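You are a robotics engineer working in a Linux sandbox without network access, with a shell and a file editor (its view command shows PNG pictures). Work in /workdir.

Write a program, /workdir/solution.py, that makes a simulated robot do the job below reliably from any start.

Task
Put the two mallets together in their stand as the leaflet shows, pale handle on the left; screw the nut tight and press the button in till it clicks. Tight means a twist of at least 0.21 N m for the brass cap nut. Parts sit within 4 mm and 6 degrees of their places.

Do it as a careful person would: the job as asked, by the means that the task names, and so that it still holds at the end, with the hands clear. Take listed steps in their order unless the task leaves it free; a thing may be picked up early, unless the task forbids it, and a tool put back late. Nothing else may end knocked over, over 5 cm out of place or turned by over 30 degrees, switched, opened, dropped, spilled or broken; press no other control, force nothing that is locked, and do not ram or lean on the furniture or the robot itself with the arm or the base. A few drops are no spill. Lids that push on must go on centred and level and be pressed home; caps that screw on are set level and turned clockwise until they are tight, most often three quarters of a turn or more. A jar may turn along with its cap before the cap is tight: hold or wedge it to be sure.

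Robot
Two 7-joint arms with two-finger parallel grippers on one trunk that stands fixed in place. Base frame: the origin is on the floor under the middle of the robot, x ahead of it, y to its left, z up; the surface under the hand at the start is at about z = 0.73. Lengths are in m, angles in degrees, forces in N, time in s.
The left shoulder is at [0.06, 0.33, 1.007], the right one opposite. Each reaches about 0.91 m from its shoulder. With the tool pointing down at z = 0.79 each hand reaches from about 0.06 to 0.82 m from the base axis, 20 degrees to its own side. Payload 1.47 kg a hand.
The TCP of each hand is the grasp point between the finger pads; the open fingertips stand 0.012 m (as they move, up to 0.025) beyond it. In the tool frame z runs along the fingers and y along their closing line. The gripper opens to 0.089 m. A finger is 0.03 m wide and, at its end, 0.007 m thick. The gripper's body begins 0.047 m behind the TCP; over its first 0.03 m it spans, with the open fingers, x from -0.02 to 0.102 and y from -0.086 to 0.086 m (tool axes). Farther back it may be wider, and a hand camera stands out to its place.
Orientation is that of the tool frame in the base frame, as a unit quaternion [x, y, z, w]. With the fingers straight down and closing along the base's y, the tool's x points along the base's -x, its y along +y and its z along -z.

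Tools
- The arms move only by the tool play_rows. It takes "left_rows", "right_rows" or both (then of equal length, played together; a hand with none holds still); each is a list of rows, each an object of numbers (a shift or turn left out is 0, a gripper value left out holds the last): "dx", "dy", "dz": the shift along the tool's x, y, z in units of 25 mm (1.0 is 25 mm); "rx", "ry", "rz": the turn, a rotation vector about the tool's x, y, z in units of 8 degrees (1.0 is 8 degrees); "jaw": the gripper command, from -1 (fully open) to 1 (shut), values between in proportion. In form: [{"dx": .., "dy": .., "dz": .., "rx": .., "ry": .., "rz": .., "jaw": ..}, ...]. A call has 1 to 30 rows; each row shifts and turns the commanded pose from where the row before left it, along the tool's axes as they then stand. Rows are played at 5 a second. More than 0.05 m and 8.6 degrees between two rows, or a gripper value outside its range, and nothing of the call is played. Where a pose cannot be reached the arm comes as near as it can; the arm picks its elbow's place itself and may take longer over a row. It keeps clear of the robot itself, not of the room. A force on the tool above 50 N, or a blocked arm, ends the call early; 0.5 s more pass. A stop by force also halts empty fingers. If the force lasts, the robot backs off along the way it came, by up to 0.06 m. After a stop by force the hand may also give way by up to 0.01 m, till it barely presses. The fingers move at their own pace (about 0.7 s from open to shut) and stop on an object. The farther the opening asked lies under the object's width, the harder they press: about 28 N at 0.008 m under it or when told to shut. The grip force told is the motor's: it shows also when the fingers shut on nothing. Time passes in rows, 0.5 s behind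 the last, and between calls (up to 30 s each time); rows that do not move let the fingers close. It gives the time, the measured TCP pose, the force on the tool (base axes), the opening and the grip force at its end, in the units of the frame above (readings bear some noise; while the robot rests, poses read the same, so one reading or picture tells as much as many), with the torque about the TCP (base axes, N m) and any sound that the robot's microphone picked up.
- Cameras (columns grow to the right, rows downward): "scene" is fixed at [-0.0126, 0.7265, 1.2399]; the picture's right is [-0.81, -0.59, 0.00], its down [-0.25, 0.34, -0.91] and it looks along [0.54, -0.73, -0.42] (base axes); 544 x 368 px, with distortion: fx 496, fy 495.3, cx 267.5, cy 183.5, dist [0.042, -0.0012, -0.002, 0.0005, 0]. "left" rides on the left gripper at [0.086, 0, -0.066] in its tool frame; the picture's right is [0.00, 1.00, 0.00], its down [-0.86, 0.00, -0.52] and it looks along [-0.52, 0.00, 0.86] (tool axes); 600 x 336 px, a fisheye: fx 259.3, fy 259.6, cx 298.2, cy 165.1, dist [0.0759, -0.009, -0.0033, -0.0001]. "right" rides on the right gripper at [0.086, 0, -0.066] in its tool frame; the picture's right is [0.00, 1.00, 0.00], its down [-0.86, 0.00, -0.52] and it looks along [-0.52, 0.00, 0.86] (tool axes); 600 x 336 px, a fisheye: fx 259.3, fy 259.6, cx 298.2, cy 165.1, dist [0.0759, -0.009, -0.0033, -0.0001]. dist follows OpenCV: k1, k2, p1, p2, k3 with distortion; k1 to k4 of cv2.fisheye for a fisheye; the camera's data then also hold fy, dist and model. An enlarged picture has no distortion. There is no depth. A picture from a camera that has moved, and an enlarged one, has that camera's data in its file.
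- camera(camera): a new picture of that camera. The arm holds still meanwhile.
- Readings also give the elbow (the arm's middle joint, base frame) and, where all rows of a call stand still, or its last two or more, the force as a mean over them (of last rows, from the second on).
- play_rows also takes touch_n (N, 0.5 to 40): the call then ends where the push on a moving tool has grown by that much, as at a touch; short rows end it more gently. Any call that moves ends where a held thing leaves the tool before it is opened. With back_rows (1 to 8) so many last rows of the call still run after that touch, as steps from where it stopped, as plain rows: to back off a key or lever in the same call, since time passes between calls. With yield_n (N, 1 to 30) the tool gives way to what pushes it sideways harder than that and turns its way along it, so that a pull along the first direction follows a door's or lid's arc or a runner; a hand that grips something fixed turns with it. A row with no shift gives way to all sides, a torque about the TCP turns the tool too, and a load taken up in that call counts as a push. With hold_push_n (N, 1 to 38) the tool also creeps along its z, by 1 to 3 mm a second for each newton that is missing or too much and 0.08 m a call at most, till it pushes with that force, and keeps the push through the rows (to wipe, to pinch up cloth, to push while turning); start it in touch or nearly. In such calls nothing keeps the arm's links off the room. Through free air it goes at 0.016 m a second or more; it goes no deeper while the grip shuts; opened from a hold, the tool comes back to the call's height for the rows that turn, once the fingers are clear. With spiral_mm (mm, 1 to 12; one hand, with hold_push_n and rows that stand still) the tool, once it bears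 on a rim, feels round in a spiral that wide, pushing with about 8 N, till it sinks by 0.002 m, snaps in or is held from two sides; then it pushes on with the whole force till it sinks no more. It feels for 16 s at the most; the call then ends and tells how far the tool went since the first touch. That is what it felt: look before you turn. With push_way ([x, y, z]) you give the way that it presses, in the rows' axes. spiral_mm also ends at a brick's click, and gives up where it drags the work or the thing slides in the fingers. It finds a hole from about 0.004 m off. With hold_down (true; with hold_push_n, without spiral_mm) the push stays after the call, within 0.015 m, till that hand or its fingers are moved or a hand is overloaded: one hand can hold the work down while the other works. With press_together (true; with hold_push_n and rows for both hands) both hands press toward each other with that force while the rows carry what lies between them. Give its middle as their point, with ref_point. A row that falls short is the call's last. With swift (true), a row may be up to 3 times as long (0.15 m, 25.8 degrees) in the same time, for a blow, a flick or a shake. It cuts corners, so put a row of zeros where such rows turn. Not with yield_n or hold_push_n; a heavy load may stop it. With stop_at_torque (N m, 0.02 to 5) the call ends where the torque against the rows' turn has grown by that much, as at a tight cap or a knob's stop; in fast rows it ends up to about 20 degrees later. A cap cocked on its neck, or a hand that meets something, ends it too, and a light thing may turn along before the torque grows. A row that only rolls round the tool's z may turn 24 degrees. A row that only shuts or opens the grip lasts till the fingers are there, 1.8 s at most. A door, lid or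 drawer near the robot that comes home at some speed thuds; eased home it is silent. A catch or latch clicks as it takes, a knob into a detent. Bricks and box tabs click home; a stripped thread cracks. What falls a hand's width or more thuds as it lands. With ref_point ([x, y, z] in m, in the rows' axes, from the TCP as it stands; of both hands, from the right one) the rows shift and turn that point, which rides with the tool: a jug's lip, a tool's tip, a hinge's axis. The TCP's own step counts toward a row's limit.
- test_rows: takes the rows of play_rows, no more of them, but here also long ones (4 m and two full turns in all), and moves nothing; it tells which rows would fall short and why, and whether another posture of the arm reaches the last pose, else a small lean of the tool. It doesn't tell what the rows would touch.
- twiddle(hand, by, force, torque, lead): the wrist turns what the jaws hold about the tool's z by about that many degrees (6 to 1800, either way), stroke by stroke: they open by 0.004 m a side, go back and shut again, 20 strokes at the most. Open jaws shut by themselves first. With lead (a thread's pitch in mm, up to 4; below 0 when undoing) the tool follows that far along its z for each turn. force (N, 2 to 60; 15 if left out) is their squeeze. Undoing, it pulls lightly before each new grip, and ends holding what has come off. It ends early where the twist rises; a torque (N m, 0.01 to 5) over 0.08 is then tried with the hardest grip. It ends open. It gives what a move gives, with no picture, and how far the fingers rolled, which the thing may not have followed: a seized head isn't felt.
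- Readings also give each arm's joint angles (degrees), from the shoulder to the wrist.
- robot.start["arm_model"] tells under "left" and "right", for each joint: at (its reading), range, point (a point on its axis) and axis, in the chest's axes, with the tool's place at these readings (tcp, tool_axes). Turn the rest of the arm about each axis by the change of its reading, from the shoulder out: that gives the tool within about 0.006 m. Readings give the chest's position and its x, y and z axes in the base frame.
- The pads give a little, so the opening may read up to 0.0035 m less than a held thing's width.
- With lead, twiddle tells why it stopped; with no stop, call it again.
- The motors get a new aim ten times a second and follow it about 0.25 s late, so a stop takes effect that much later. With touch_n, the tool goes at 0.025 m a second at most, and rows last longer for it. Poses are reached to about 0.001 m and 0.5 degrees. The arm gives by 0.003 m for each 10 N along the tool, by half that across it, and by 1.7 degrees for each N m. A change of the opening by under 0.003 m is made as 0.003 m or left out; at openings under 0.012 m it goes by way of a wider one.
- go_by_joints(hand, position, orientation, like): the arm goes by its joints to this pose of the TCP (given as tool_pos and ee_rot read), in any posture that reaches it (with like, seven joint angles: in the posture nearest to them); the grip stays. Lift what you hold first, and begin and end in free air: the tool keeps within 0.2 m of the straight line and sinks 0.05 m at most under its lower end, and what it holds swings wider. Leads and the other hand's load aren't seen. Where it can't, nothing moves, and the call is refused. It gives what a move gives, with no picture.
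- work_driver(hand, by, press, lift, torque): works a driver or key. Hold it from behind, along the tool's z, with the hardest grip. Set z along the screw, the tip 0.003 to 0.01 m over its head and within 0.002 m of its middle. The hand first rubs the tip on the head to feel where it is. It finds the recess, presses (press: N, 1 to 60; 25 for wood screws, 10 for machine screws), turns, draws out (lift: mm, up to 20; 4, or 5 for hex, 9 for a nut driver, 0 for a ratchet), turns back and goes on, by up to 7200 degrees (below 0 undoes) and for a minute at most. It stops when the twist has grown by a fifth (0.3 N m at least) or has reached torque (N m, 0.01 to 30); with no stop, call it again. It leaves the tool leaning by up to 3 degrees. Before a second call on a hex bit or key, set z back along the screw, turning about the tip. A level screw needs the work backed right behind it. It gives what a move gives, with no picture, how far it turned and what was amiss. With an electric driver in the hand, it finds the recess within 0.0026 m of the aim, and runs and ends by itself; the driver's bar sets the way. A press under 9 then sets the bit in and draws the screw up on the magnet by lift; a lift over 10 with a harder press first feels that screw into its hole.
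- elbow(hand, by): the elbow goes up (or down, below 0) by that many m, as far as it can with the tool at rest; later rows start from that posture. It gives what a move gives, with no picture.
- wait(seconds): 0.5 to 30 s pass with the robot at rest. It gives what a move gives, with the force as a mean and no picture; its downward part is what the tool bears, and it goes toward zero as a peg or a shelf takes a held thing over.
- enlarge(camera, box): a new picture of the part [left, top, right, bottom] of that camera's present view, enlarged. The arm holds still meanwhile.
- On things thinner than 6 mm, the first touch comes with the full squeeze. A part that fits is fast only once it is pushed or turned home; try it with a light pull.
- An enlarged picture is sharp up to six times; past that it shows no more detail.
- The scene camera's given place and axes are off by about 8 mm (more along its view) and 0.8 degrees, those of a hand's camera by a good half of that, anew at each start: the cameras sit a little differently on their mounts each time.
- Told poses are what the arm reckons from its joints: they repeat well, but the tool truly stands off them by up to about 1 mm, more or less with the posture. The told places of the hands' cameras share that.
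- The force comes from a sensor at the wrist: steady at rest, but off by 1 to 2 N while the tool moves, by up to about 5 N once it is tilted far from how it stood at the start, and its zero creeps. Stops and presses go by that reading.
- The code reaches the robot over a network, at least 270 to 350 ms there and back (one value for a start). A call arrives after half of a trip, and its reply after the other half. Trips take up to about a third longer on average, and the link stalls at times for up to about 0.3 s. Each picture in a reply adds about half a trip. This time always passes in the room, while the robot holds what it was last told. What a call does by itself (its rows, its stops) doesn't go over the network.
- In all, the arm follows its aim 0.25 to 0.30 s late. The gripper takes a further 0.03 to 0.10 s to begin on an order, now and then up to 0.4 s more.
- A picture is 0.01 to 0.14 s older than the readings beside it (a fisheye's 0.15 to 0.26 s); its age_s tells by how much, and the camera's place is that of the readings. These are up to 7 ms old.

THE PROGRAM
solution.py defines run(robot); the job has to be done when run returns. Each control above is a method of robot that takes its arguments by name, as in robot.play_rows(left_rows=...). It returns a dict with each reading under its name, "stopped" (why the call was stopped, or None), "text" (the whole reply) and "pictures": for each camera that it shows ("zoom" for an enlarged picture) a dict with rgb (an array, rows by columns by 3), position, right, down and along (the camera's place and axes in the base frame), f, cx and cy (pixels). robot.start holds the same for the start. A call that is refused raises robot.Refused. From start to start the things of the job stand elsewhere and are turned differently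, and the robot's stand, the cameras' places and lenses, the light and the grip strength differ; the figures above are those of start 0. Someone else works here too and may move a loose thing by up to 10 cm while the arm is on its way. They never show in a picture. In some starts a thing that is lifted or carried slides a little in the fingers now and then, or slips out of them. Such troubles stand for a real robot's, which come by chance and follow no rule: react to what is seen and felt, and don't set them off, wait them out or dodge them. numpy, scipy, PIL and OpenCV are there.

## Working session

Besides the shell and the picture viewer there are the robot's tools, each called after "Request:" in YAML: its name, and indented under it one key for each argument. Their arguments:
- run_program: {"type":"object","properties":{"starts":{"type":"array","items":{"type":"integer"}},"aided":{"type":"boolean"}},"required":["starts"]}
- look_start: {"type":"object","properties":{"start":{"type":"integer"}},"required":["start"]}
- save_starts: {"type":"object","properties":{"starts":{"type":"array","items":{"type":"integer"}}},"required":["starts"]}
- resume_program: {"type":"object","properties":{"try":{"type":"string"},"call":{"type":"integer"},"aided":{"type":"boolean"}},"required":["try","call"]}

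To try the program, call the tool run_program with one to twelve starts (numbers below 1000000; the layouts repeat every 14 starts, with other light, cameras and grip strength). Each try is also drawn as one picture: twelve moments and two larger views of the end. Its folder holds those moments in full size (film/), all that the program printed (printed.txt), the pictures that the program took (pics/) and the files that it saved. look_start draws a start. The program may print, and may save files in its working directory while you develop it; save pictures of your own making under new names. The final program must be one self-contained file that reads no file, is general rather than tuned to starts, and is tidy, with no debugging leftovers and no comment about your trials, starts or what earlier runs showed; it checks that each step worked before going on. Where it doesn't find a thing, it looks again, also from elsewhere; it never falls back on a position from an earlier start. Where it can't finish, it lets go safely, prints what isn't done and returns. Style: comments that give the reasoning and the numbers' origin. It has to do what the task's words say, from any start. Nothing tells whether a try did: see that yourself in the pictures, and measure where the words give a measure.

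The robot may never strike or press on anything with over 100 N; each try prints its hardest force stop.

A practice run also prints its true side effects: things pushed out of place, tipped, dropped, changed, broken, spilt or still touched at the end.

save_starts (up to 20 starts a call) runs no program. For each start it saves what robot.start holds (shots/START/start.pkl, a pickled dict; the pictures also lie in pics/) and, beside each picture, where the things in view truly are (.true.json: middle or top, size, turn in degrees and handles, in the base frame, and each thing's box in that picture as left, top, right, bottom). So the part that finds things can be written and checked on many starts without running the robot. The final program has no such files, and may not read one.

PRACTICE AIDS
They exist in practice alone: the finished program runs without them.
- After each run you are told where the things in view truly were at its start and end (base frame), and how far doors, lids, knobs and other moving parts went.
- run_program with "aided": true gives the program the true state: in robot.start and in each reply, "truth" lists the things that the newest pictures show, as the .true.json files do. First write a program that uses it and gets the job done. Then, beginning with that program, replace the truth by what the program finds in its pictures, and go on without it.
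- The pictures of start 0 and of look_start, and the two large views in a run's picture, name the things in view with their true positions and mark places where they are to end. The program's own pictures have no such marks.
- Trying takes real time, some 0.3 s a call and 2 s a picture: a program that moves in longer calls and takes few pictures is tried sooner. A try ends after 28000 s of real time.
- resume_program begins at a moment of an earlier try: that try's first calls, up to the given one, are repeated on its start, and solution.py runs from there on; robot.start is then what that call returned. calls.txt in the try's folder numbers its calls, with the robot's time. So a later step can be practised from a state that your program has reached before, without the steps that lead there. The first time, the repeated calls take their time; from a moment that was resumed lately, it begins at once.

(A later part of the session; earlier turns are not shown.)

```bash
cd /workdir/dev; cat p30_view.py
```

```text
# ---------------------------------------------------------------------------
# Pictures
# ---------------------------------------------------------------------------
# Colours as (log red/green, log blue/green, log brightness): the first two less the table's, which cancels a
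# camera's cast, the third against the picture's mean. Sheen, light and shade spread each material along a bent
# line; given are its widths in hue and in brightness, and its corners. All are read off pictures of the kit.
COLOURS = {
    "table": (0.04, 0.4, [(0.00, 0.00, 1.5), (0.01, -0.01, -2.0)]),
    "card": (0.035, 0.3, [(0.20, 0.06, 1.0), (0.23, 0.03, 0.0)]),
    "black": (0.045, 0.3, [(0.21, 0.05, -0.7), (0.25, 0.00, -2.5)]),
    "dark": (0.045, 0.3, [(0.35, 0.06, 0.1), (0.50, -0.16, -0.6), (0.55, -0.35, -1.2), (0.33, -0.18, -1.2)]),
    "brown": (0.045, 0.3, [(0.55, -0.14, 0.5), (0.66, -0.42, -0.3), (0.85, -0.82, -0.9)]),
    "pale": (0.045, 0.3, [(0.24, -0.11, 0.7), (0.45, -0.36, 0.0), (0.28, -0.27, -0.4)]),
    "brass": (0.08, 0.4, [(0.23, -0.42, 0.8), (0.43, -0.80, -0.2), (0.57, -1.21, -0.7)]),
}


def blocked(points, eye, shape, pose, margin):
    """Which lines of sight from the points to the eye pass closer to the shape than `margin`."""
    points, eye = apply(inv(pose), points), apply(inv(pose), eye)
    way, length = unit(eye - points), np.linalg.norm(eye - points, axis=1)
    nearest = np.clip(((shape.middle - points) * way).sum(1), 0, length)
    run, end = np.maximum(nearest - shape.radius, 0), np.minimum(nearest + shape.radius, length)
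    going = np.linalg.norm(points + nearest[:, None] * way - shape.middle, axis=1) < shape.radius + margin
    hit = np.zeros(len(points), bool)
    while going.any():
        # Each step is as long as the free room around the last point, so nothing is jumped over.
        room = shape.distance(points[going] + run[going, None] * way[going], holes=True) - margin
        hit[going] = room < 0
        run[going] += np.maximum(room, 2 * MM)
        going &= ~hit & (run < end)
    return hit


class Lens:
    def __init__(self, picture):
        self.f = np.array([picture["f"], picture.get("fy", picture["f"])])
        self.centre, self.size = np.array([picture["cx"], picture["cy"]]), np.array(picture["rgb"].shape[1::-1])
        self.dist = picture["dist"] if picture.get("model") == "fisheye" else None

    def project(self, q):
        """Pixels of points given in the camera's axes."""
        if self.dist is None:
            return q[..., :2] / np.maximum(q[..., 2:], 1e-3) * self.f + self.centre
        r = np.hypot(q[..., 0], q[..., 1]) + 1e-12
        t = np.minimum(np.arctan2(r, q[..., 2]), 1.5)
        return q[..., :2] * (t * np.polyval([*self.dist[::-1], 1], t * t) / r)[..., None] * self.f + self.centre


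class Camera:
    """A hand's camera. `seat` is its told pose on the tool; `mount` and `table_hue` are learnt."""

    def __init__(self, picture, tool):
        self.lens, self.seat = Lens(picture), inv(tool) @ told_pose(picture)
        self.mount, self.table_hue = np.eye(4), None


class View:
    """A picture, its camera, and the hand that was in front of that camera."""

    def __init__(self, picture, camera, tool, gap):
        self.camera, self.tool, self.hand = camera, tool, Shape(*finger_bodies(gap), palm_bodies()[0])
        self.lens, self.told = Lens(picture), told_pose(picture)
        self.smooth = cv2.GaussianBlur(np.asarray(picture["rgb"], np.float32), (0, 0), 0.8)
        # A fisheye leaves the corners black.
        self.lit = cv2.erode((self.smooth.max(2) > (-1 if self.lens.dist is None else 9)).astype(np.float32), np.ones((3, 3)))
        self.likeness = {}
        self.take_mount()

    def take_mount(self):
        """Place the camera by its mount as known now, and mark the pixels that the hand leaves free."""
        self.pose = self.told @ self.camera.mount
        self.back, self.eye = inv(self.pose), self.pose[:3, 3]
        self.free = self.lit.copy()
        for body in self.hand.bodies:
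            self.paint_out(self.free, apply(self.tool @ body.frame, body.skin(15 * MM)))

    def paint_out(self, mask, points):
        """Clear the part of `mask` that the points span."""
        points = points[apply(self.back, points)[:, 2] > 0.02]
        if len(points) > 3:
            outline = cv2.convexHull(np.clip(self.project(points), -5000, 5000).astype(np.int32))
            cv2.fillConvexPoly(mask, outline, 0)
            cv2.polylines(mask, [outline], True, 0, 7)

    def scale(self, point):
        """Pixels per metre at that point."""
        return self.lens.f[0] / norm(point - self.eye)

    def project(self, points):
        return self.lens.project(apply(self.back, points))

    def sample(self, image, pixels):
        """Values of `image` at any array of pixels; zero outside the picture."""
        flat = pixels.reshape(-1, 2).astype(np.float32)
        padded = np.vstack([flat, np.zeros((512 - len(flat) % 512, 2), np.float32)]).reshape(-1, 512, 2)
        values = cv2.remap(image, padded, None, cv2.INTER_LINEAR)
        return values.reshape((-1,) + image.shape[2:])[:len(flat)].reshape(pixels.shape[:-1] + image.shape[2:])

    def sees(self, points, others):
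        """Which points lie in the picture, hidden neither by the hand nor by the other things."""
        seen = self.sample(self.lit, self.project(points)) > 0.99
        for shape, pose, margin in [(self.hand, self.tool, 0.8 * MM)] + [(t.shape, t.pose, -0.3 * MM) for t in others]:
            seen[seen] = ~blocked(points[seen], self.eye, shape, pose, margin)
        return seen

    def hue(self):
        """Log red/green and log blue/green of each pixel; the added 4 calms the grain of dark pixels."""
        log = np.log(self.smooth + 4)
        return log[..., [0, 2]] - log[..., [1]]

    def made_of(self, stuff):
        """For each pixel, how likely it shows that material."""
        if not self.likeness:
            level = self.smooth.mean(2) + 4
            colour = np.dstack([self.hue() - self.camera.table_hue, np.log(level / level[self.free > 0].mean())])
            for name, (hue_width, level_width, corners) in COLOURS.items():
                widths, off = np.float32([hue_width, hue_width, level_width]), np.inf
                corners = np.float32(corners) / widths
                for corner, line in zip(corners, np.diff(corners, axis=0)):
                    apart = colour / widths - corner
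                    along = np.clip(apart @ line / (line @ line), 0, 1)
                    off = np.minimum(off, ((apart - along[..., None] * line) ** 2).sum(2))
                self.likeness[name] = np.exp(-0.5 * off).astype(np.float32)
            # A pixel 2.5 widths off every line is likelier something else.
            total = sum(self.likeness.values()) + np.exp(-0.5 * 2.5 ** 2).astype(np.float32)
            self.likeness = {name: p / total for name, p in self.likeness.items()}
        return self.likeness[stuff]

    def colour_share(self, thing, others):
        """How much of what should be visible of the thing has its colour."""
        stuff = thing.shape.bodies[0].stuff
        skin = thing.shape.skin(3 * MM, stuff)
        points = apply(thing.pose, skin[thing.shape.in_sight(skin, apply(inv(thing.pose), self.eye))])
        points = points[self.sees(points, others)]
        return self.sample(self.made_of(stuff), self.project(points)).sum() / max(len(points), 10)


def mark(colour, edges):
    """How well pictures bear a thing out, from 0 to 2: both its colour and its edges have to be there."""
    return 2 * np.sqrt(max(colour, 0) * edges)


def told_pose(picture):
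    T = shift(picture["position"])
    T[:3, :3] = Rotation.from_matrix(np.array([picture["right"], picture["down"], picture["along"]], float).T).as_matrix()
    return T


def grid(middle, half, step):
    """A level grid of points about `middle`, x along the first axis."""
    xs, ys = (np.arange(-int(h / step), int(h / step) + 1) * step for h in np.broadcast_to(half, 2))
    return middle + xs[:, None, None] * X + ys[None, :, None] * Y


def search(views, shape, pose, half, turns, count=1):
    """Slide the shape's silhouette over the views, up to `half` from `pose` and turned by each of `turns`.

    A place scores by how much more of the shape's colour lies inside the silhouette than in a band around
    it. Returns the `count` best places as (score, pose)."""
    stuff, middle = shape.bodies[0].stuff, apply(pose, shape.middle)
    step = float(np.clip(shape.radius / 16, 1.2 * MM, 3 * MM))
    if np.max(half) > 0.1:
        step *= 1.6
    skin, band = shape.skin(step, stuff), int(round((4 * MM + shape.radius / 30) / step))
    pad = int(1.4 * shape.radius / step) + band
    cells = grid(middle, np.add(half, pad * step), step)
    layers = []
    for view in views:
        pixels = view.project(cells)
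        free = view.sample(view.free, pixels)
        if free.any():
            # The silhouette is drawn for the spot of the searched area that lies nearest under the camera.
            spot = middle + np.r_[np.clip((view.eye - middle)[:2], np.negative(half), half), 0]
            layers.append((np.dstack([free * view.sample(view.made_of(stuff), pixels), free]), view.eye - spot))
    best, best_turn = np.zeros(cells.shape[:2]), np.zeros(cells.shape[:2])
    for degrees in turns if layers else ():
        points = apply(turn(Z, degrees), apply(pose, skin) - middle)
        inside = around = 0
        for layer, eye in layers:
            flat = eye[:2] + (points[:, :2] - eye[:2]) * (eye[2] / np.maximum(eye[2] - points[:, 2:], 0.02))
            body = np.zeros((2 * pad + 1, 2 * pad + 1), np.float32)
            body[tuple(np.clip(np.round(flat / step).astype(int) + pad, 0, 2 * pad).T)] = 1
            body = cv2.morphologyEx(body, cv2.MORPH_CLOSE, np.ones((3, 3)))
            rim = cv2.dilate(body, cv2.getStructuringElement(cv2.MORPH_ELLIPSE, (2 * band + 1,) * 2)) - body
            inside = inside + cv2.filter2D(layer, -1, body / body.sum(), borderType=cv2.BORDER_CONSTANT)
            around = around + cv2.filter2D(layer, -1, rim / rim.sum(), borderType=cv2.BORDER_CONSTANT)
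        # A silhouette that is mostly out of sight cannot score fully.
        score = inside[..., 0] / np.maximum(inside[..., 1], 0.7) - around[..., 0] / np.maximum(around[..., 1], 0.3)
        best_turn[score > best] = degrees
        best = np.maximum(best, score)
    best, best_turn, cells = (a[pad:-pad, pad:-pad] for a in (best, best_turn, cells))
    found = []
    for _ in range(count):
        i = np.unravel_index(best.argmax(), best.shape)
        found.append((best[i], shift(cells[i]) @ turn(Z, best_turn[i]) @ shift(-middle) @ pose))
        best[np.linalg.norm(cells - cells[i], axis=2) < 25 * MM] = 0
    return found


class Outline:
    """The edges that a shape should show in one view, and the picture's edges across them."""

    def __init__(self, view, shape, pose, reach, others):
        self.view = view
        scale = view.scale(apply(pose, shape.middle))
        points, tangents = shape.edges(apply(inv(pose), view.eye), max(3 / scale, shape.radius / 45))
        pixels = view.project(apply(pose, points))
        along = unit(view.project(apply(pose, points + 1e-4 * tangents)) - pixels)
        seen = view.sees(apply(pose, points), others)
        self.points, self.pixels, along = points[seen], pixels[seen], along[seen]
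        self.across = along[:, ::-1] * [1, -1]
        self.scale, half = scale, int(reach * scale) + 4
        self.steps = np.arange(-half + 1, half)
        if not len(self.points):
            self.strength = self.found = np.zeros((0, len(self.steps)))
            return
        line = self.pixels[:, None] + np.arange(-half, half + 1)[:, None] * self.across[:, None]
        colour = np.mean([view.sample(view.smooth, line + k * along[:, None]) for k in (-1.5, 0, 1.5)], axis=0)
        change = colour[:, 2:] - colour[:, :-2]
        # A change of hue counts double: grain and shade change only the brightness.
        level = cv2.blur(colour, (7, 1))[:, 1:-1] + 12
        shade = (change * level).sum(2, keepdims=True) / (level * level).sum(2, keepdims=True)
        hue = np.linalg.norm(change - shade * level, axis=2) / np.linalg.norm(level, axis=2)
        slope = np.hypot(shade[..., 0], 2.5 * hue)
        free = view.sample(view.lit, line) > 0.99
        raw = np.linalg.norm(change, axis=2)
        left, right = np.roll(raw, 1, 1), np.roll(raw, -1, 1)
        peak = (raw > left) & (raw >= right) & free[:, 2:] & free[:, :-2]
        peak[:, [0, -1]] = False
        self.found = self.steps + 0.5 * (left - right) / np.minimum(left + right - 2 * raw, -1e-6) * peak
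        # Saturating, so that one glaring edge does not outvote the many ordinary ones.
        self.strength = peak * slope ** 2 / (slope ** 2 + 0.12 ** 2)

    def offsets(self, pose):
        """How far (pixels) each model edge lies across from where it was sampled."""
        return ((self.view.project(apply(pose, self.points)) - self.pixels) * self.across).sum(1)

    def match(self, offsets, width):
        """The likeliest picture edge for each model edge, and its weight."""
        weight = self.strength * np.exp(-0.5 * ((self.found - offsets[:, None]) / width) ** 2)
        best = weight.argmax(1)
        rows = np.arange(len(best))
        return self.found[rows, best], weight[rows, best]


def fit(views, things, move, spread, reach, others=(), start=None):
    """Fit move(v), by which the things have moved together, to edges up to `reach` off; v has the prior
    deviations `spread`. Returns v, and for each thing the share of its visible edges that the pictures confirm."""
    def poses(v):
        return move(v) @ np.array([t.pose for t in things])

    spread = np.array(spread, float)
    v = np.zeros(len(spread)) if start is None else np.array(start, float)
    for width in (reach, reach / 2.5, 0):
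        placed = [Placed(t.shape, T) for t, T in zip(things, poses(v))]
        outlines = [(k, Outline(view, t.shape, t.pose, 2 * width, [*others, *placed[:k], *placed[k + 1:]]))
                    for view in views for k, t in enumerate(placed)]
        outlines = [(k, o) for k, o in outlines if len(o.points) > 12]
        for narrow in (1, 0.8, 0.6, 0.5, 0.4):
            pose, nudged = poses(v), [poses(v + d) for d in np.diag(spread * 1e-3)]
            A, b = np.eye(len(v)), -v / spread
            for k, o in outlines:
                now = o.offsets(pose[k])
                J = np.array([o.offsets(T[k]) - now for T in nudged]).T * 1e3
                found, weight = o.match(now, max(1.2, width * narrow * o.scale))
                A, b = A + J.T @ (weight[:, None] * J), b + J.T @ (weight * (found - now))
            v = v + np.linalg.solve(A, b) * spread
    pose, support = poses(v), [[] for _ in things]
    for k, o in outlines:
        support[k] += list(o.match(o.offsets(pose[k]), max(1.2, 0.35 * MM * o.scale))[1])
    return v, np.array([np.mean(weights or 0) for weights in support])
```

```bash
cd /workdir/dev; cat p40_arm.py
```

```text
# ---------------------------------------------------------------------------
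# The arms
# ---------------------------------------------------------------------------
# With the wrist bent back toward its stop at -95 degrees, go_by_joints may refuse or swing the elbow far out.
# So over the last 60 degrees the arm is led by rows.
BENT_BACK = np.radians(-35)


class Setback(Exception):
    """A step did not go as planned; the message tells what was seen or felt."""


class NoWay(Setback):
    """An arm cannot get to where it should go; it has touched nothing."""


class Chain:
    """An arm's kinematics, from the model that the robot gives. Joint angles are in radians."""

    def __init__(self, start, side):
        model, chest = start["arm_model"][side], shift(start["chest position"])
        chest[:3, :3] = Rotation.from_matrix(np.transpose(start["chest axes"])).as_matrix()
        self.at, (self.low, self.high) = np.radians(model["at"]), np.radians(model["range"]).T
        self.points, self.axes = apply(chest, model["point"]), unit(model["axis"]) @ chest[:3, :3].T
        self.tool = chest @ shift(model["tcp"])
        self.tool[:3, :3] = chest[:3, :3] @ Rotation.from_matrix(np.transpose(model["tool_axes"])).as_matrix()
        # The elbow is straight at 23 degrees; the arm itself stops short of that, so stay 15 degrees off.
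        self.low[3] = np.radians(38)
        self.low[[4, 5, 6]] += np.radians(8)
        self.high[[3, 4, 5, 6]] -= np.radians(8)
        # First guesses for the inverse: postures with the elbow up and the hand over the table.
        guesses = np.radians(np.random.default_rng(0).uniform(
            (-80, -60, 0, 40, -165, -85, -165), (80, 80, 0, 170, 165, 165, 165), (150000, 7)))
        poses = self.forward(guesses)[0]
        useful = (poses[:, 0, 3] > 0.3) & (np.abs(poses[:, 2, 3] - TABLE - 0.2) < 0.25) & (poses[:, 2, 2] < 0.2)
        self.guesses, self.tree = guesses[useful], cKDTree(self.key(poses[useful]))

    @staticmethod
    def key(poses):
        return np.c_[poses[:, :3, 3], 0.15 * poses[:, :3, 0], 0.25 * poses[:, :3, 2]]

    def forward(self, q):
        """For a stack of postures: the tool poses, and a point on each joint's axis with that axis."""
        R, t, points, axes = np.eye(3), np.zeros(3), [], []
        for j in range(7):
            points.append(np.broadcast_to(R @ self.points[j] + t, (len(q), 3)))
            axes.append(np.broadcast_to(R @ self.axes[j], (len(q), 3)))
            K, a = np.cross(np.eye(3), self.axes[j]), (q[:, j] - self.at[j])[:, None, None]
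            R = R @ (np.eye(3) + np.sin(a) * K + (1 - np.cos(a)) * (K @ K))
            t = points[-1] - R @ self.points[j]
        T = np.tile(np.eye(4), (len(q), 1, 1))
        T[:, :3, :3], T[:, :3, 3] = R, t
        return T @ self.tool, np.stack(points, 1), np.stack(axes, 1)

    def jacobian(self, q):
        """The tool poses, and how each joint moves the tool; a radian of turn counts as 0.3 m."""
        T, points, axes = self.forward(q)
        return T, np.concatenate([np.cross(axes, T[:, None, :3, 3] - points), 0.3 * axes], 2)

    def solve(self, poses, q, rounds=24):
        """Postures near q for a stack of poses (damped least squares), and which of them get there."""
        for i in range(rounds):
            T, J = self.jacobian(q)
            twist = Rotation.from_matrix(poses[:, :3, :3] @ T[:, :3, :3].transpose(0, 2, 1)).as_rotvec()
            error = np.c_[poses[:, :3, 3] - T[:, :3, 3], 0.3 * twist]
            # The spare freedom is spent on keeping the elbow up.
            drift = -0.4 * q * np.eye(7)[2] * (i < rounds - 6)
            wanted = error - (drift[:, None] @ J)[:, 0]
            move = drift + (J @ np.linalg.solve(J.transpose(0, 2, 1) @ J + 2e-4 * np.eye(6), wanted[..., None]))[..., 0]
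            q = np.clip(q + move / np.maximum(1, np.abs(move).max(1, keepdims=True) / 0.35), self.low, self.high)
        return q, np.linalg.norm(error, axis=1) < 0.7 * MM

    def ease(self, q):
        """How readily the tool moves in its stiffest direction (m a radian), over the least that will do: the
        robot refuses ways that pass below 0.01, close to a singular posture, and 0.018 leaves a margin."""
        return np.linalg.svd(self.jacobian(q)[1], compute_uv=False)[:, -1] / 0.018

    def strain(self, q):
        """How ill a posture lends itself to straight moves: near a stop, or near a singular one."""
        stop, ease = np.degrees(np.minimum(q - self.low, self.high - q)), self.ease(q)
        return np.where(ease < 1, np.inf, np.exp(-stop / 10).sum(1) + np.exp(1 - ease) + 0.3 * np.abs(q[:, 2]))

    def links(self, q):
        """Balls (centres and radii) that cover the arm from the shoulder to the flange."""
        T, points, _ = self.forward(q)
        line = np.stack([points[:, 1], points[:, 3], points[:, 5], apply(T, [-0.247 * Z])[:, 0], apply(T, [-0.19 * Z])[:, 0]], 1)
        balls = [(line[:, i] + s * (line[:, i + 1] - line[:, i]), radius)
                 for i, (count, radius) in enumerate(((4, 0.08), (8, 0.07), (3, 0.058), (3, 0.048)))
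                 for s in np.linspace(0, 1, count)]
        return np.stack([b[0] for b in balls], 1), np.array([b[1] for b in balls])


class Arm:
    def __init__(self, robot, side, readings, bench):
        self.robot, self.side, self.readings, self.bench = robot, side, readings, bench
        self.chain = Chain(robot.start, side)
        self.camera = Camera(robot.start["pictures"][side], self.pose)
        self.outward, self.random = 1 if side == "left" else -1, np.random.default_rng(0)
        self.load = self.load_pose = None       # the part in the fingers, and its pose in the tool frame
        self.origin = None                      # the pose from which that part was taken
        self.other = self.way_back = None       # the other arm; the pose to which a steadying hand withdraws

    # --- readings
    def call(self, control, **arguments):
        try:
            return self.note(getattr(self.robot, control)(**arguments))
        except self.robot.Refused as refusal:
            raise Setback(f"the {self.side} arm refused a call: {refusal}")

    def note(self, reply):
        self.readings.update({k: v for k, v in reply.items() if k.startswith(("left_", "right_"))})
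        if self.load and f"({self.side} hand): the held thing left" in (reply.get("stopped") or ""):
            part, self.load = self.load, None
            raise Setback(f"the {part.name} slipped out of the fingers")
        return reply

    def reading(self, name):
        return self.readings[f"{self.side}_{name}"]

    @property
    def pose(self):
        T = shift(self.reading("tool_pos"))
        T[:3, :3] = Rotation.from_quat(self.reading("ee_rot")).as_matrix()
        return T

    @property
    def q(self):
        return np.radians(self.reading("joint angles"))

    @property
    def gap(self):
        return self.reading("finger_gap")

    def photo(self, points=None):
        """An enlarged picture of these points; without points, of the widest square."""
        size = self.camera.lens.size
        low, high = (size - size[1]) / 2, (size + size[1]) / 2
        if points is not None:
            pixels = self.camera.lens.project(apply(inv(self.pose @ self.camera.seat @ self.camera.mount), points))
            middle = np.clip((pixels.min(0) + pixels.max(0)) / 2, 50, size - 50)
            half = np.clip(np.ptp(pixels, axis=0).max() / 2 + 8, 50, size[1] / 2)
            low, high = np.maximum(middle - half, 0), np.minimum(middle + half, size)
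        reply = self.call("enlarge", camera=self.side, box=[int(v) for v in (*low, *high)])
        return View(reply["pictures"]["zoom"], self.camera, self.pose, self.gap)

    # --- plain moves
    def play(self, rows, **options):
        return self.call("play_rows", **{f"{self.side}_rows": rows}, **options)

    def follow(self, way, **options):
        """Move from the pose that is read now through these. Returns why the move was stopped, or None."""
        # Rows count in 25 mm and 8 degrees.
        rows = [dict(zip(("dx", "dy", "dz", "rx", "ry", "rz"), map(float, np.r_[T[:3, 3] / 0.025, rotvec(T) / 8])))
                for T in (inv(a) @ b for a, b in zip([self.pose, *way], way))]
        for i in range(0, len(rows), 30):
            if stopped := self.play(rows[i:i + 30], **options)["stopped"]:
                return stopped
        return None

    def feel(self, target, step=20 * MM, **options):
        """A straight move in rows of that length. Returns why it was stopped, or None."""
        start = self.pose
        far, degrees = norm(target[:3, 3] - start[:3, 3]), norm(rotvec(inv(start) @ target))
        count = max(1, int(np.ceil(max(far / step, degrees / 2))))
        return self.follow([blend(start, target, (i + 1) / count) for i in range(count)], **options)

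    def slide(self, target):
        """A straight move that should meet nothing.

        A stop takes 0.25 s, and across the tool each mm adds 7 N. Watching for a touch keeps the tool to 25 mm a
        second, so a mishap ends at about 55 N. One stop alone may come of a load that is being taken off the tool."""
        if self.feel(target, touch_n=12) and self.feel(target, 2 * MM, touch_n=8):
            raise Setback(f"the {self.side} hand has run into something")

    def rise(self, height):
        self.slide(shift(height * Z) @ self.pose)

    def settle(self, target, point):
        """Correct until `point` (tool frame) is within 0.5 mm of its aim; a move alone scatters by 1 mm."""
        for _ in range(4):
            if norm(apply(self.pose, point) - apply(target, point)) < 0.5 * MM:
                return
            self.slide(target)
        if norm(apply(self.pose, point) - apply(target, point)) > 2.5 * MM:
            raise Setback(f"the {self.side} arm falls short of its aim")

    def grip(self, gap):
        if abs(gap - self.gap) > 2 * MM:
            self.play([{"jaw": float(np.clip(1 - 2 * gap / FULL_GAP, -1, 1))}])

    def down(self):
        return [float(v) for v in self.pose[:3, :3].T @ -Z]

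    def press(self, newtons, rows, **options):
        """Push straight down with that force for so many rows."""
        return self.play([{}] * rows, hold_push_n=newtons, push_way=self.down(), **options)

    # --- room
    def hand_room(self, poses, gap, load=None, spare=0.0, ignore=()):
        """Room (see Bench.room) around the hand at each pose; `load` is points that ride with it."""
        points, radii = hand_skin(round(gap / MM))
        if load is not None:
            points, radii = np.vstack([points, load]), np.r_[radii, np.zeros(len(load))]
        spare = np.broadcast_to(spare, len(poses))[:, None]
        return np.concatenate([self.bench.room(apply(poses[i:i + 100], points), radii + spare[i:i + 100], ignore)
                               for i in range(0, len(poses), 100)])

    def balls(self, q):
        """Balls that cover the arm, the gripper and the camera."""
        centres, radii = self.chain.links(q)
        hand = np.array([(0, 0, 5), (0, 35, -45), (0, -35, -45), (0, 0, -100), (0, 0, -150), (92, 0, -84)]) * MM
        return (np.concatenate([centres, apply(self.chain.forward(q)[0], hand)], 1),
                np.r_[radii, np.array([32, 42, 42, 62, 55, 30]) * MM])

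    def arm_room(self, q, beside=None):
        """Room around the arm's links in each posture, with the other arm in the posture `beside`."""
        room = self.bench.room(*self.chain.links(q))
        if beside is not None:
            (mine, radii), (theirs, their_radii) = self.balls(q), self.other.balls(beside[None])
            apart = np.linalg.norm(mine[:, :, None] - theirs[0], axis=3) - radii[:, None] - their_radii
            room = np.minimum(room, apart.min((1, 2)) / (30 * MM))
        return room

    def postures(self, ways, beside=None):
        """For each way (tool poses passed in straight moves): the best posture at its first pose, and a cost."""
        ways, tries = np.array(ways), 4
        q = self.chain.guesses[self.chain.tree.query(self.chain.key(ways[:, 0]), tries)[1].ravel()]
        ways, cost = np.repeat(ways, tries, 0), np.zeros(len(q))
        for k in range(ways.shape[1]):
            alive = np.flatnonzero(np.isfinite(cost))
            if not len(alive):
                break
            solved, reached = self.chain.solve(ways[alive, k], q[alive], 12 if k else 24)
            room = self.arm_room(solved, beside)
            # A joint that has to swing far on so short a way would make the arm flip over.
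            reached &= (room >= 0) & ((k == 0) | (np.abs(solved - q[alive]).max(1) < np.radians(45)))
            cost[alive] = np.where(reached, np.maximum(cost[alive], self.chain.strain(solved) + 1 - room), np.inf)
            q[alive] = solved
            if k == 0:
                first = q.copy()
        # A wrist that stays near the middle of its ranges needs no wide swings from one job to the next.
        cost = (cost + 0.12 * np.abs(first[:, [4, 6]]).sum(1)).reshape(-1, tries)
        pick = cost.argmin(1)
        return first.reshape(-1, tries, 7)[np.arange(len(pick)), pick], cost.min(1)

    # --- long moves
    def load_points(self):
        return None if self.load is None else apply(self.load_pose, self.load.shape.hull)

    def route(self, goal, shunned, count, spare):
        """Postures that lead to `goal` in straight joint moves, by way of some of `count` random ones, or None.

        The hand keeps `spare` more room than usual on its way, and the arm keeps off the `shunned` postures."""
        start = self.q
        # The hand stays off the robot's body, and a load, which may slip, well over the table.
        least_x = min(self.bench.front() + 0.09 if self.load else 0.42, *self.chain.forward(np.array([start, goal]))[0][:, 0, 3] - 0.01)

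        # An arm that begins nearer to something than it should has 25 degrees in which to get clear.
        owed = 1.2 * min(self.arm_room(start[None], self.other.q)[0], 0)

        def free(q):
            poses, left = self.chain.forward(q)[0], np.maximum(1 - np.degrees(np.abs(q - start).max(1)) / 25, 0)
            # The hand may leave and arrive close to things, but has to gain 2 mm of room with each degree.
            on = np.degrees(np.minimum(np.abs(q - start).max(1), np.abs(q - goal).max(1)))
            clear = (self.arm_room(q, self.other.q) >= owed * left) & (self.chain.ease(q) >= np.minimum(on / 15, 1))
            for posture in shunned:
                clear &= np.degrees(np.abs(q - posture).max(1)) > np.minimum(on, 12)
            if clear.any():
                clear &= self.hand_room(poses, self.gap, self.load_points(), np.minimum(on * 2 * MM, spare)) >= 0
            return (clear | (on < 1.5)) & (poses[:, 0, 3] > least_x)

        # Waypoints lie about the direct way, mostly higher and drawn in; the first ones just lift the hand off.
        lifts = np.radians([(0, -up, 0, bend, 0, 0, 0) for up in (8, 18) for bend in (0, 15)])
        scatter = np.radians(self.random.normal((0, -15, 0, 12, 0, 0, 0), (15, 15, 0, 18, 40, 25, 25), (count, 7)))
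        nodes = start + np.outer(np.clip(self.random.uniform(-0.5, 1.5, count), 0, 1), goal - start)
        nodes = np.vstack([start + lifts, goal + lifts, nodes + scatter * self.random.uniform(0.2, 1.2, (count, 1))])
        nodes = np.clip(nodes, self.chain.low, self.chain.high)
        nodes = np.vstack([start, goal, nodes[free(nodes)]])
        length = np.linalg.norm((nodes[:, None] - nodes) * (2, 2, 1, 2, 1, 1, 0.5), axis=2) + 0.4
        if self.load:
            # A load is carried no higher than it need be: 0.1 m too high counts as a radian of detour.
            heights = self.chain.forward(nodes)[0][:, 2, 3]
            length += 10 * np.maximum(heights - heights[:2].max(), 0)
        # Only the legs of the shortest way are tested, until one is found that is free all along.
        passed = set()
        while len(passed) < 60:
            total, before = shortest_path(length, indices=0, return_predecessors=True)
            if not np.isfinite(total[1]):
                break
            path = [1]
            while path[0] != 0:
                path.insert(0, before[path[0]])
            for a, b in (leg for leg in zip(path, path[1:]) if leg not in passed):
                if not free(np.linspace(nodes[a], nodes[b], int(np.degrees(np.abs(nodes[a] - nodes[b]).max()) / 2) + 2)).all():
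                    length[a, b] = length[b, a] = np.inf
                    break
                passed.add((a, b))
            else:
                return nodes[path]
        return None

    def swing(self, posture, pose):
        """One straight move of the joints. Returns False if the robot refuses it."""
        if posture[5] < BENT_BACK - 0.01:
            # A row may go 50 mm and 8.6 degrees; the model's error needs some of that.
            way = self.chain.forward(np.linspace(self.q, posture, 41))[0]
            longest = max(max(norm(T[:3, 3]) / 0.035, norm(rotvec(T)) / 6) for T in np.linalg.inv(way[:-1]) @ way[1:])
            way = self.chain.forward(np.linspace(self.q, posture, int(40 * longest) + 2))[0]
            stopped = self.follow([*way[1:-1], pose])
        else:
            try:
                stopped = self.note(self.robot.go_by_joints(
                    hand=self.side, position=pose[:3, 3].tolist(), like=np.degrees(posture).tolist(),
                    orientation=Rotation.from_matrix(pose[:3, :3]).as_quat().tolist()))["stopped"]
            except self.robot.Refused:
                return False
        if stopped:
            raise Setback(f"the {self.side} arm was {stopped}")
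        return True

    def travel(self, pose, posture):
        """Go to the pose by the joints, in legs so short that the robot takes each of them straight."""
        shunned = []
        for count, spare in ((30, 25 * MM), (60, 25 * MM), (60, 15 * MM), (90, 6 * MM)):
            path = self.route(posture, shunned, count * (2 if self.load else 1), spare)
            if path is None:
                continue
            legs = []
            for a, b in zip(path, path[1:]):
                shares = np.linspace(0, 1, int(np.abs((b - a)[:6]).max() / np.radians(70)) + 2)[1:]
                if b[5] < BENT_BACK < a[5]:
                    shares = np.sort([*shares, (BENT_BACK - a[5]) / (b[5] - a[5])])
                legs += [a + share * (b - a) for share in shares]
            for q, T in zip(legs, [*self.chain.forward(np.array(legs))[0][:-1], pose]):
                if not self.swing(q, T):
                    shunned.append((self.q + q) / 2)
                    break
                if np.abs(self.q - q).max() > np.radians(50 if T is pose else 20):
                    # The robot has chosen another posture, for which the rest of the way was not tested.
                    break
            else:
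                return
        raise NoWay(f"the {self.side} arm finds no free way")

    def go_to_one_of(self, poses, costs):
        """Travel to the cheapest of the poses that is within reach and has room."""
        poses = np.array(poses)
        q, strain = self.postures(poses[:, None], self.other.q)
        costs = costs + strain + 0.1 * np.abs(q - self.q).sum(1)
        roomy = (i for i in np.argsort(costs)[:np.isfinite(costs).sum()]
                 if self.hand_room(poses[i:i + 1], self.gap, self.load_points(), 15 * MM)[0] >= 0)
        for i in itertools.islice(roomy, 3):
            with contextlib.suppress(NoWay):
                return self.travel(poses[i], q[i])
        raise NoWay(f"the {self.side} arm cannot get to where it should wait or look from")

    def rest_pose(self):
        """Drawn back to its own side, high, and out of the other arm's way."""
        return shift([0.36, 0.36 * self.outward, TABLE + 0.33]) @ leaning(0, 20)

    def at_rest(self):
        return norm(self.pose[:3, 3] - self.rest_pose()[:3, 3]) < 0.01

    def rest(self):
        if not self.at_rest():
            self.go_to_one_of([self.rest_pose()], 0)

    def viewpoint(self, point, distance, bearing, tilt, roll):
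        """The tool pose from which the camera faces `point`, `tilt` off the vertical toward `bearing`.

        With no roll the fingers show on the robot's side of the picture."""
        camera = turn(Z, bearing) @ turn(Y, -tilt) @ turn(X, 180) @ turn(Z, 90 + roll) @ shift(-distance * Z)
        return shift(point) @ camera @ inv(self.camera.seat)

    def bearing(self, point):
        return heading(point - self.chain.points[0])


def leaning(bearing, tilt):
    """The tool pointing `tilt` off straight down toward `bearing`, with its camera on the upper side."""
    return turn(Z, bearing) @ turn(Y, -tilt) @ turn(X, 180)
```

```bash
cd /workdir/dev; cat p50_bench.py
```

```text
# ---------------------------------------------------------------------------
# The things on the bench: finding them, and keeping clear of them
# ---------------------------------------------------------------------------
SURE = 0.9              # the least mark that is taken for the thing itself: say, half its colour and 40 % of its edges


def resting(shape, lie, floor=0.0):
    """The pose of a shape turned by `lie`, with its middle over the origin, on a floor that high over the table."""
    T = lie @ shift(-shape.middle)
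    return shift((TABLE + floor - apply(T, shape.hull)[:, 2].min()) * Z) @ T


class Thing:
    """It looks the same after a turn by `period` about its z (0: after any). The hand keeps `berth` off it,
    and likes to keep more. `pose` is None while its place is not known."""

    def __init__(self, name, shape, period=0, berth=1.5 * MM):
        self.name, self.shape, self.period, self.berth, self.pose = name, shape, period, berth, None

    @property
    def middle(self):
        return apply(self.pose, self.shape.middle)

    def points(self):
        return apply(self.pose, self.shape.hull)

    def distance(self, points):
        return self.shape.distance(apply(inv(self.pose), points))

    def turns_matter(self, pose):
        return bool(self.period) or abs(pose[2, 2]) < 0.99

    def is_propped(self, pose):
        return False


class Part(Thing):
    """A part of a mallet. It is gripped between the two heights `zone`, where it is `width` wide (mm).
    `tilts` are the tilts of its axis at which it can lie at rest, the usual one first. `topples` are pairs of
    a tilt at which it can be let go and the one that it then falls to, by its centre of mass."""

    def __init__(self, name, shape, zone, width, tilts, topples=(), period=0):
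        super().__init__(name, shape, period)
        self.width, self.lies = width * MM, [turn(Y, tilt) for tilt in tilts]
        self.topples = [(turn(Y, a), turn(Y, b)) for a, b in topples]
        self.tried = []         # the grasps with which a hand has gone for it
        # With one side propped up on something it can rest at other tilts: steps of 16 mm of that rise, up to 50.
        # A part that stands the same either way up has no tilts beyond 90 degrees.
        step, self.tilts = np.degrees(8 * MM / shape.radius), np.array(tilts)
        self.propped = [turn(Y, t) for t in np.arange(step, 90 if tilts == [0, 90] else 180, step)
                        if 0.5 < np.abs(t - self.tilts).min() / step < 3.5]
        # A hold is a frame with y along the closing line, the half sizes (x, z) of what the pads can bear on,
        # and whether it is a slanted one: round a lying cylinder, for places at the edge of the arms' reach.
        middle, half, slants = shift(np.mean(zone) * MM * Z), np.ptp(zone) / 2 * MM, (-30, -15, 15, 30)
        if period:
            # The cross head can also lie with its bore level, and is then taken by its bored faces.
            self.lies.append(turn(X, 90))
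            self.holds = [(middle @ turn(X, roll), (half, half), False) for roll in (0, -90)]
            self.holds += [(middle @ shift(41 * MM * X) @ turn(X, roll + slant), (8 * MM, 0), True)
                           for roll in (0, -90) for slant in slants]
        else:
            self.holds = [(middle @ turn(Z, slant), (0, half), bool(slant)) for slant in (0, *slants)]

    def is_propped(self, pose):
        return np.abs(angle(pose[:3, 2], Z) - self.tilts).min() > 2


class Bench:
    # What the cameras search: the part of the table that the arms can reach.
    MIDDLE, HALF = np.array([0.64, 0.0, TABLE]), np.array([0.27, 0.58])
    CELL = 8 * MM

    def __init__(self):
        self.stand, self.block = Thing("stand", STAND, 180), Thing("fittings block", BLOCK, 180)
        # The leaflet is light, so keep well off it.
        self.leaflet = Thing("leaflet", LEAFLET, 360, 6 * MM)
        self.pale = Part("pale handle", PALE_HANDLE, (132, 164), 22, [90])
        self.brown = Part("brown handle", BROWN_HANDLE, (132, 164), 22, [90])
        self.cradles = {handle: Thing("cradle", CRADLE) for handle in (self.pale, self.brown)}
        self.ferrules = [Part(f"{which} ferrule", FERRULE, (1, 13), 32, [0, 90], [(45, 0)]) for which in ("first", "second")]
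        self.head = Part("dark head", DARK_HEAD, (38, 62), 55, [0, 86, 180])
        self.nut = Part("cap nut", NUT, (0.5, 10.5), 30, [0, 90, 180], [(45, 0), (105, 90)])
        self.cross = Part("cross head", CROSS_HEAD, (6, 40), 46, [0, 90], period=180)
        self.button = Part("button", BUTTON, (13, 22), 27.8, [0, 55, 90, 180], [(105, 90)])
        self.parts = [self.pale, self.brown, *self.ferrules, self.head, self.nut, self.cross, self.button]
        self.things = [self.stand, self.leaflet, self.block, *self.cradles.values(), *self.parts]
        # Until the table has been seen, anything up to 0.12 m high may be on it, and the leaflet at its back.
        cells = grid(self.MIDDLE, self.HALF, self.CELL)
        self.set_clutter(np.where(cells[..., 0] > 0.7, 0.27, 0.12))
        self.bare = np.zeros(cells.shape[:2], bool)
        self.let_downs = []     # (part, place) wherever a closer look did not show the part

    def known(self, but=()):
        return [t for t in self.things if t.pose is not None and t not in but]

    def holder(self, points):
        """The stand, the block or the cross head, if the body with these points rests on it."""
        under = np.r_[points[:, :2].mean(0), points[:, 2].min() - 3 * MM]
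        return next((t for t in (self.stand, self.block, self.cross) if t.pose is not None and t.distance(under) < 0), None)

    def front(self):
        """The x of the table's near edge, or of the nearest place that is searched."""
        return grid(self.MIDDLE, self.HALF, self.CELL)[self.bare, 0].min(initial=self.MIDDLE[0])

    # --- room
    def set_clutter(self, heights):
        """Keep the distance to the nearest unnamed thing for each cell of the space over the table."""
        taken = np.pad(heights[..., None] > np.arange(48) * self.CELL, ((10, 10), (10, 10), (0, 0)))
        self.clutter = (ndimage.distance_transform_edt(~taken) - 0.5) * self.CELL if taken.any() else np.ones(taken.shape)
        self.corner = self.MIDDLE - np.r_[(np.array(taken.shape[:2]) - 1) / 2 * self.CELL, 0]

    def to_clutter(self, points):
        cell = np.clip(np.round((points - self.corner) / self.CELL).astype(int), 0, np.array(self.clutter.shape) - 1)
        return self.clutter[tuple(np.moveaxis(cell, -1, 0))]

    def clearance(self, points, but=()):
        """How far each point is from the nearest thing on the table."""
        return np.min([self.to_clutter(points)] + [t.distance(points) for t in self.known(but)], 0)

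    def room(self, points, radii, ignore=()):
        """For each set of balls: below 0 if one comes too near to something, else up to 1 for ample room."""
        radii = np.broadcast_to(radii, points.shape[:2])
        # Fingertips are meant to come within 2 mm of the table; from all else 12 mm beyond its berth is ample.
        shares = [(points[..., 2] - radii - TABLE).min(1) / (0.5 * MM) - 1, (self.to_clutter(points) - radii).min(1) / (12 * MM)]
        # Until the stand is found, take the wall and the shelf to be as near as they can be.
        at_stand = points - (self.MIDDLE - 0.07 * X + 0.17 * Y if self.stand.pose is None else self.stand.pose[:3, 3])
        shares += [(box.distance(apply(box.back, at_stand)) - radii).min(1) / (30 * MM) for box in WALL_AND_SHELF]
        for thing in self.known(ignore):
            gap = np.sqrt(((points - thing.middle) ** 2).sum(2)) - thing.shape.radius - radii
            near = gap < thing.berth + 12 * MM
            gap[near] = thing.distance(points[near]) - radii[near]
            shares.append((gap.min(1) - thing.berth) / (12 * MM))
        worst = np.min(shares, 0)
        return np.where(worst < 0, worst, np.sqrt(np.clip(shares, 0, 1).prod(0)))

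    def map_clutter(self, views):
        """Space is empty where a camera sees the table through it. What is left over, named things apart,
        is clutter; that covers whatever else lies about."""
        cells = grid(self.MIDDLE, self.HALF, self.CELL)
        levels = cells[:, :, None] + np.arange(34)[:, None] * self.CELL * Z
        empty, other = np.zeros(levels.shape[:3], bool), np.zeros(cells.shape[:2], bool)
        for view in views:
            unnamed = view.free.copy()
            for thing in self.known():
                view.paint_out(unnamed, thing.points())
            pixels = view.project(levels)
            empty |= view.sample(view.made_of("table") * view.free, pixels) > 0.5
            other |= view.sample(unnamed, pixels[:, :, 0]) > 0.99
        # Specks of the floor can have the table's hue; the table is the one large patch.
        patches = ndimage.label(ndimage.binary_opening(empty[..., 0], np.ones((3, 3))))[0]
        self.bare = empty[..., 0] & ndimage.binary_fill_holes(patches == 1 + np.bincount(patches.ravel(), minlength=2)[1:].argmax())
        top = cv2.fillConvexPoly(np.zeros(other.shape, np.uint8), cv2.convexHull(np.argwhere(self.bare)[:, ::-1]), 1)
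        foot = ndimage.binary_opening(other & ~self.bare & ndimage.binary_erosion(top, iterations=2), np.ones((2, 2)))
        self.set_clutter(foot * np.cumprod(~empty, 2).sum(2) * self.CELL)

    # --- finding
    def is_vacant(self, thing, pose):
        return all(t.distance(apply(pose, thing.shape.middle)) > 0 for t in self.known([thing, *self.cradles.values()]))

    def can_be_at(self, thing, pose):
        """A thing is not inside another one, a raised one has its holder under it, and a propped one a prop."""
        points = apply(pose, np.vstack([thing.shape.skin(4 * MM), thing.shape.middle]))
        if thing.is_propped(pose) and self.clearance(points, [thing]).min() > 5 * MM:
            return False
        if thing not in self.cradles and points[:, 2].min() > TABLE + 4 * MM and not self.holder(points):
            return False
        # The handles lie sunk into the cradle.
        return all(t.distance(points).min() > -4 * MM for t in self.known([thing, *self.cradles.values()]))

    def match(self, thing, views, pose):
        """Fit the thing's edges, moving it over the table from `pose`. Returns the share confirmed, and its pose."""
        def move(v):
            return frame @ nudge(v) @ inv(frame)

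        # A propped part is also free to tilt, about its level y, and to rise with that.
        frame = shift(apply(pose, thing.shape.middle)) @ turn(Z, heading(pose[:3, 1]) - 90)
        rise, tilt = (1, np.degrees(3 * MM / thing.shape.radius)) if thing.is_propped(pose) else (0.1, 0.05)
        reach = 2 + thing.shape.radius / MM / 30
        v, support = fit(views, [Placed(thing.shape, pose)], move, (reach, reach, rise, 0.05, tilt, 2 if thing.turns_matter(pose) else 0.01),
                         reach * MM, self.known([thing, *self.cradles.values()]))
        return support[0], move(v) @ pose

    def examine(self, thing, views, pose, half=15 * MM):
        """Match the thing near `pose`, by colour and then by edges. Returns its mark and its pose."""
        colour, pose = search(views, thing.shape, pose, half, np.arange(-9, 10, 3) if thing.turns_matter(pose) else [0])[0]
        edges, pose = self.match(thing, views, pose)
        return mark(colour, edges), pose

    def candidates(self, thing, views, rest, turns=None, over=None):
        """Marked poses of the thing, lying as in `rest`, on the table or `over` a holder."""
        middle, half = (self.MIDDLE, self.HALF) if over is None else (over.middle, np.ptp(over.points(), axis=0)[:2] / 2)
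        if turns is None:
            turns = np.arange(0, max(thing.period or 360 * thing.turns_matter(rest), 1), 12)
        leads = [pose for score, pose in search(views, thing.shape, shift(middle * [1, 1, 0]) @ rest, half, turns, 8)
                 if score > 0.15 and self.is_vacant(thing, pose)][:3]
        if not thing.period and thing.turns_matter(rest):
            # Coarsely, a lying part looks much the same either way round.
            leads += [yawed(pose, thing.shape.middle, 180) for pose in leads]
        return [self.examine(thing, views, pose) for pose in leads]

    def adopt(self, found):
        """Give places to things from (mark, pose, thing), the best matches first, so look-alikes sort themselves out."""
        def rank(score, pose, thing):
            return 0.3 * sum(t is thing and norm(apply(pose, t.shape.middle) - p) < 20 * MM for t, p in self.let_downs) - score

        for score, pose, thing in sorted(found, key=lambda f: rank(*f)):
            if score > SURE and thing.pose is None and self.can_be_at(thing, pose):
                thing.pose = pose
                if thing in self.cradles and thing.points()[:, 2].min() > TABLE + CRADLE_RISE / 2:
                    self.cradles[thing].pose = pose

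    def find(self, thing, views, turns=None):
        """Look for a thing that stands on the table."""
        thing.pose = None
        self.adopt([(*f, thing) for f in self.candidates(thing, views, shift(TABLE * Z), turns)])

    def find_leaflet(self, views):
        """Its lowest 50 mm look alike from anywhere, and give the line on which it stands. Along that line
        it stands where its face covers the most card and the least table."""
        leads = search(views, LEAFLET_FOOT, shift(self.MIDDLE), self.HALF, np.arange(-24, 25, 4), 4)
        line = max((self.match(self.leaflet, views, pose) for _, pose in leads), key=lambda f: f[0])[1]
        poses = np.array([line @ shift(along * Y) for along in np.arange(-0.24, 0.25, 0.005)])
        face = apply(poses, LEAFLET_FACE)
        cover = sum(view.sample((view.made_of("card") - view.made_of("table")) * view.free, view.project(face)) for view in views)
        edges, pose = self.match(self.leaflet, views, poses[cover.sum(1).argmax()])
        # Seven tenths of the face are blank card; at least half of that has to have been seen.
        if cover.mean(1).max() > 0.35 and edges > 0.35:
            self.leaflet.pose = pose

    def find_parts(self, parts, views, fallen):
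        """Look afresh for the block and these parts; for the `fallen` ones in every lie."""
        earlier = {part: part.pose for part in parts if part.pose is not None}
        for part in parts:
            part.pose = None
        self.find(self.block, views)
        found = [(*self.examine(part, views, pose), part) for part, pose in earlier.items()]
        for part in parts:
            floors = [(0, None), (BLOCK_TOP, self.block), (HOLE_FLOOR, self.stand)]
            if part in fallen:
                floors += [(STAND_TOP, self.stand), (CROSS_TOP, self.cross)]
            if part in self.cradles:
                floors = [(0, None), (CRADLE_RISE, None)]
            for lie, (floor, over) in itertools.product(part.lies if part in fallen else part.lies[:1], floors):
                if over is None or over.pose is not None:
                    found += [(*f, part) for f in self.candidates(part, views, resting(part.shape, lie, floor), over=over)]
        self.adopt(found)
        for part in fallen:
            part.pose = None
            own = sorted((f for f in found if f[2] is part and self.is_vacant(part, f[1])), key=lambda f: -f[0])
            self.adopt(own + self.propped_candidates(part, views, [apply(f[1], part.shape.middle) for f in own]))

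    def propped_candidates(self, part, views, places):
        """(mark, pose, part) with the part leaning on something, at the first two places that lie apart."""
        found = []
        for place in places[:1] + [p for p in places if norm(p - places[0]) > part.shape.radius][:1]:
            leads = [search(views, part.shape, shift(place * [1, 1, 0]) @ resting(part.shape, lie), 12 * MM, np.arange(0, 360, 12))[0]
                     for lie in part.propped]
            for _, pose in sorted(leads, key=lambda f: -f[0])[:4]:
                score, pose = self.examine(part, views, pose, 5 * MM)
                # With more freedom it matches a little better, even where the part lies flat.
                found.append((score - 0.08, pose, part))
        return found

    @staticmethod
    def sighting(view, pose):
        """The stand's pose as this view alone shows it, or None. Its edges are matched from `pose` and from where
        its colour lies, and from several distances, which the colour does not tell."""
        middle, away = apply(pose, STAND.middle), unit(apply(pose, STAND.middle) - view.eye)
        coloured = (search([view], STAND, pose, 25 * MM, [0])[0][1] - pose)[:3, 3] / MM
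        v, support = max((fit([view], [Placed(STAND, pose)], lambda v: about(middle, nudge(v)), (8, 8, 8, 0.3, 0.3, 2), 3 * MM,
                              start=np.r_[off + far * away, 0, 0, 0]) for off in (0, coloured) for far in (0, -8, 8)),
                         key=lambda f: f[1][0])
        # A true match has about 0.8 of the edges in place, a false one 0.5 at the most.
        return about(middle, nudge(v)) @ pose if support[0] > 0.6 else None

    def calibrate(self, camera, views):
        """Find the camera's true place on its mount from views of the stand. Returns the stand's pose."""
        stand, marks, seen = self.stand.pose, STAND.hull[::40], {}

        def misfit(v):
            eyes = [view.told @ nudge(v[:6]) @ shift(off * MM) for view, off in zip(seen, v[12:].reshape(-1, 3))]
            pixels = [view.lens.project(apply(inv(eye) @ stand @ nudge(v[6:12]), marks)) - seen[view] for view, eye in zip(seen, eyes)]
            # The mount is off by about 5 mm and 0.5 degrees, the stand stands level on the table,
            # and each told pose is off by some 0.4 mm.
            return np.r_[np.ravel(pixels), v / np.r_[[5] * 3, [0.5] * 3, 10, 10, 0.7, 0.05, 0.05, 3, [0.4] * 3 * len(seen)]]

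        # Each view that matches makes the next guess better, so one that does not gets a second turn.
        v = np.zeros(12)
        for view in views * 2:
            view.take_mount()
            if view not in seen and (pose := self.sighting(view, stand @ nudge(v[6:12]))) is not None:
                seen[view] = view.project(apply(pose, marks))
                v = least_squares(misfit, np.r_[v, 0, 0, 0]).x
                camera.mount = nudge(v[:6])
        if len(seen) < 3:
            raise Setback("the stand's edges do not match the pictures")
        return stand @ nudge(v[6:12])


def learn_table_hue(view):
    """The commonest hue over the work area is the table's."""
    pixels = view.project(grid(Bench.MIDDLE, Bench.HALF, 4 * MM)).reshape(-1, 2)
    hues = view.sample(view.hue(), pixels)[view.sample(view.free, pixels) > 0.99]
    # It is also the least red thing there, so climb to the peak from that side.
    hue = np.median(hues[hues[:, 0] < np.percentile(hues[:, 0], 25)], 0)
    for _ in range(5):
        hue = hues[np.linalg.norm(hues - hue, axis=1) < 0.05].mean(0)
    view.camera.table_hue = hue


def overlook(arm, point, height=0.43):
    """A wide picture straight down on a point of the table, or as straight as the arm manages."""
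    options = list(itertools.product((0, 10, 20, 30, 40), (height, height - 0.05), (-20, 0, 20)))
    arm.go_to_one_of([arm.viewpoint(point, distance, arm.bearing(point), tilt, roll) for tilt, distance, roll in options],
                     np.array([tilt / 10 + (height - distance) * 10 + abs(roll) / 50 for tilt, distance, roll in options]))
    view = arm.photo()
    if arm.camera.table_hue is None:
        learn_table_hue(view)
    return view


def circle_stand(arm, bench):
    """Pictures of the stand with the camera rolled and leaning various ways: only so do its errors show."""
    point, views = bench.stand.middle, []
    options = list(itertools.product((0.27, 0.32, 0.37), range(-75, 76, 25), range(0, 51, 10), (-30, -15, 0, 15, 30)))
    # The wrist has room for a half turn toward the arm's own side only.
    for side, tilt, roll in ((-50, 30, 0), (0, 10, 90), (50, 35, 170)):
        side, roll = side * arm.outward, roll * arm.outward
        arm.go_to_one_of(
            [arm.viewpoint(point, d, arm.bearing(point) + s, t, roll + r + s) for d, s, t, r in options],
            np.array([(d - 0.27) * 15 + abs(s - side) / 30 + abs(t - tilt) / 15 + abs(r) / 25 for d, s, t, r in options]))
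        views.append(arm.photo(bench.stand.points()))
    return views
```

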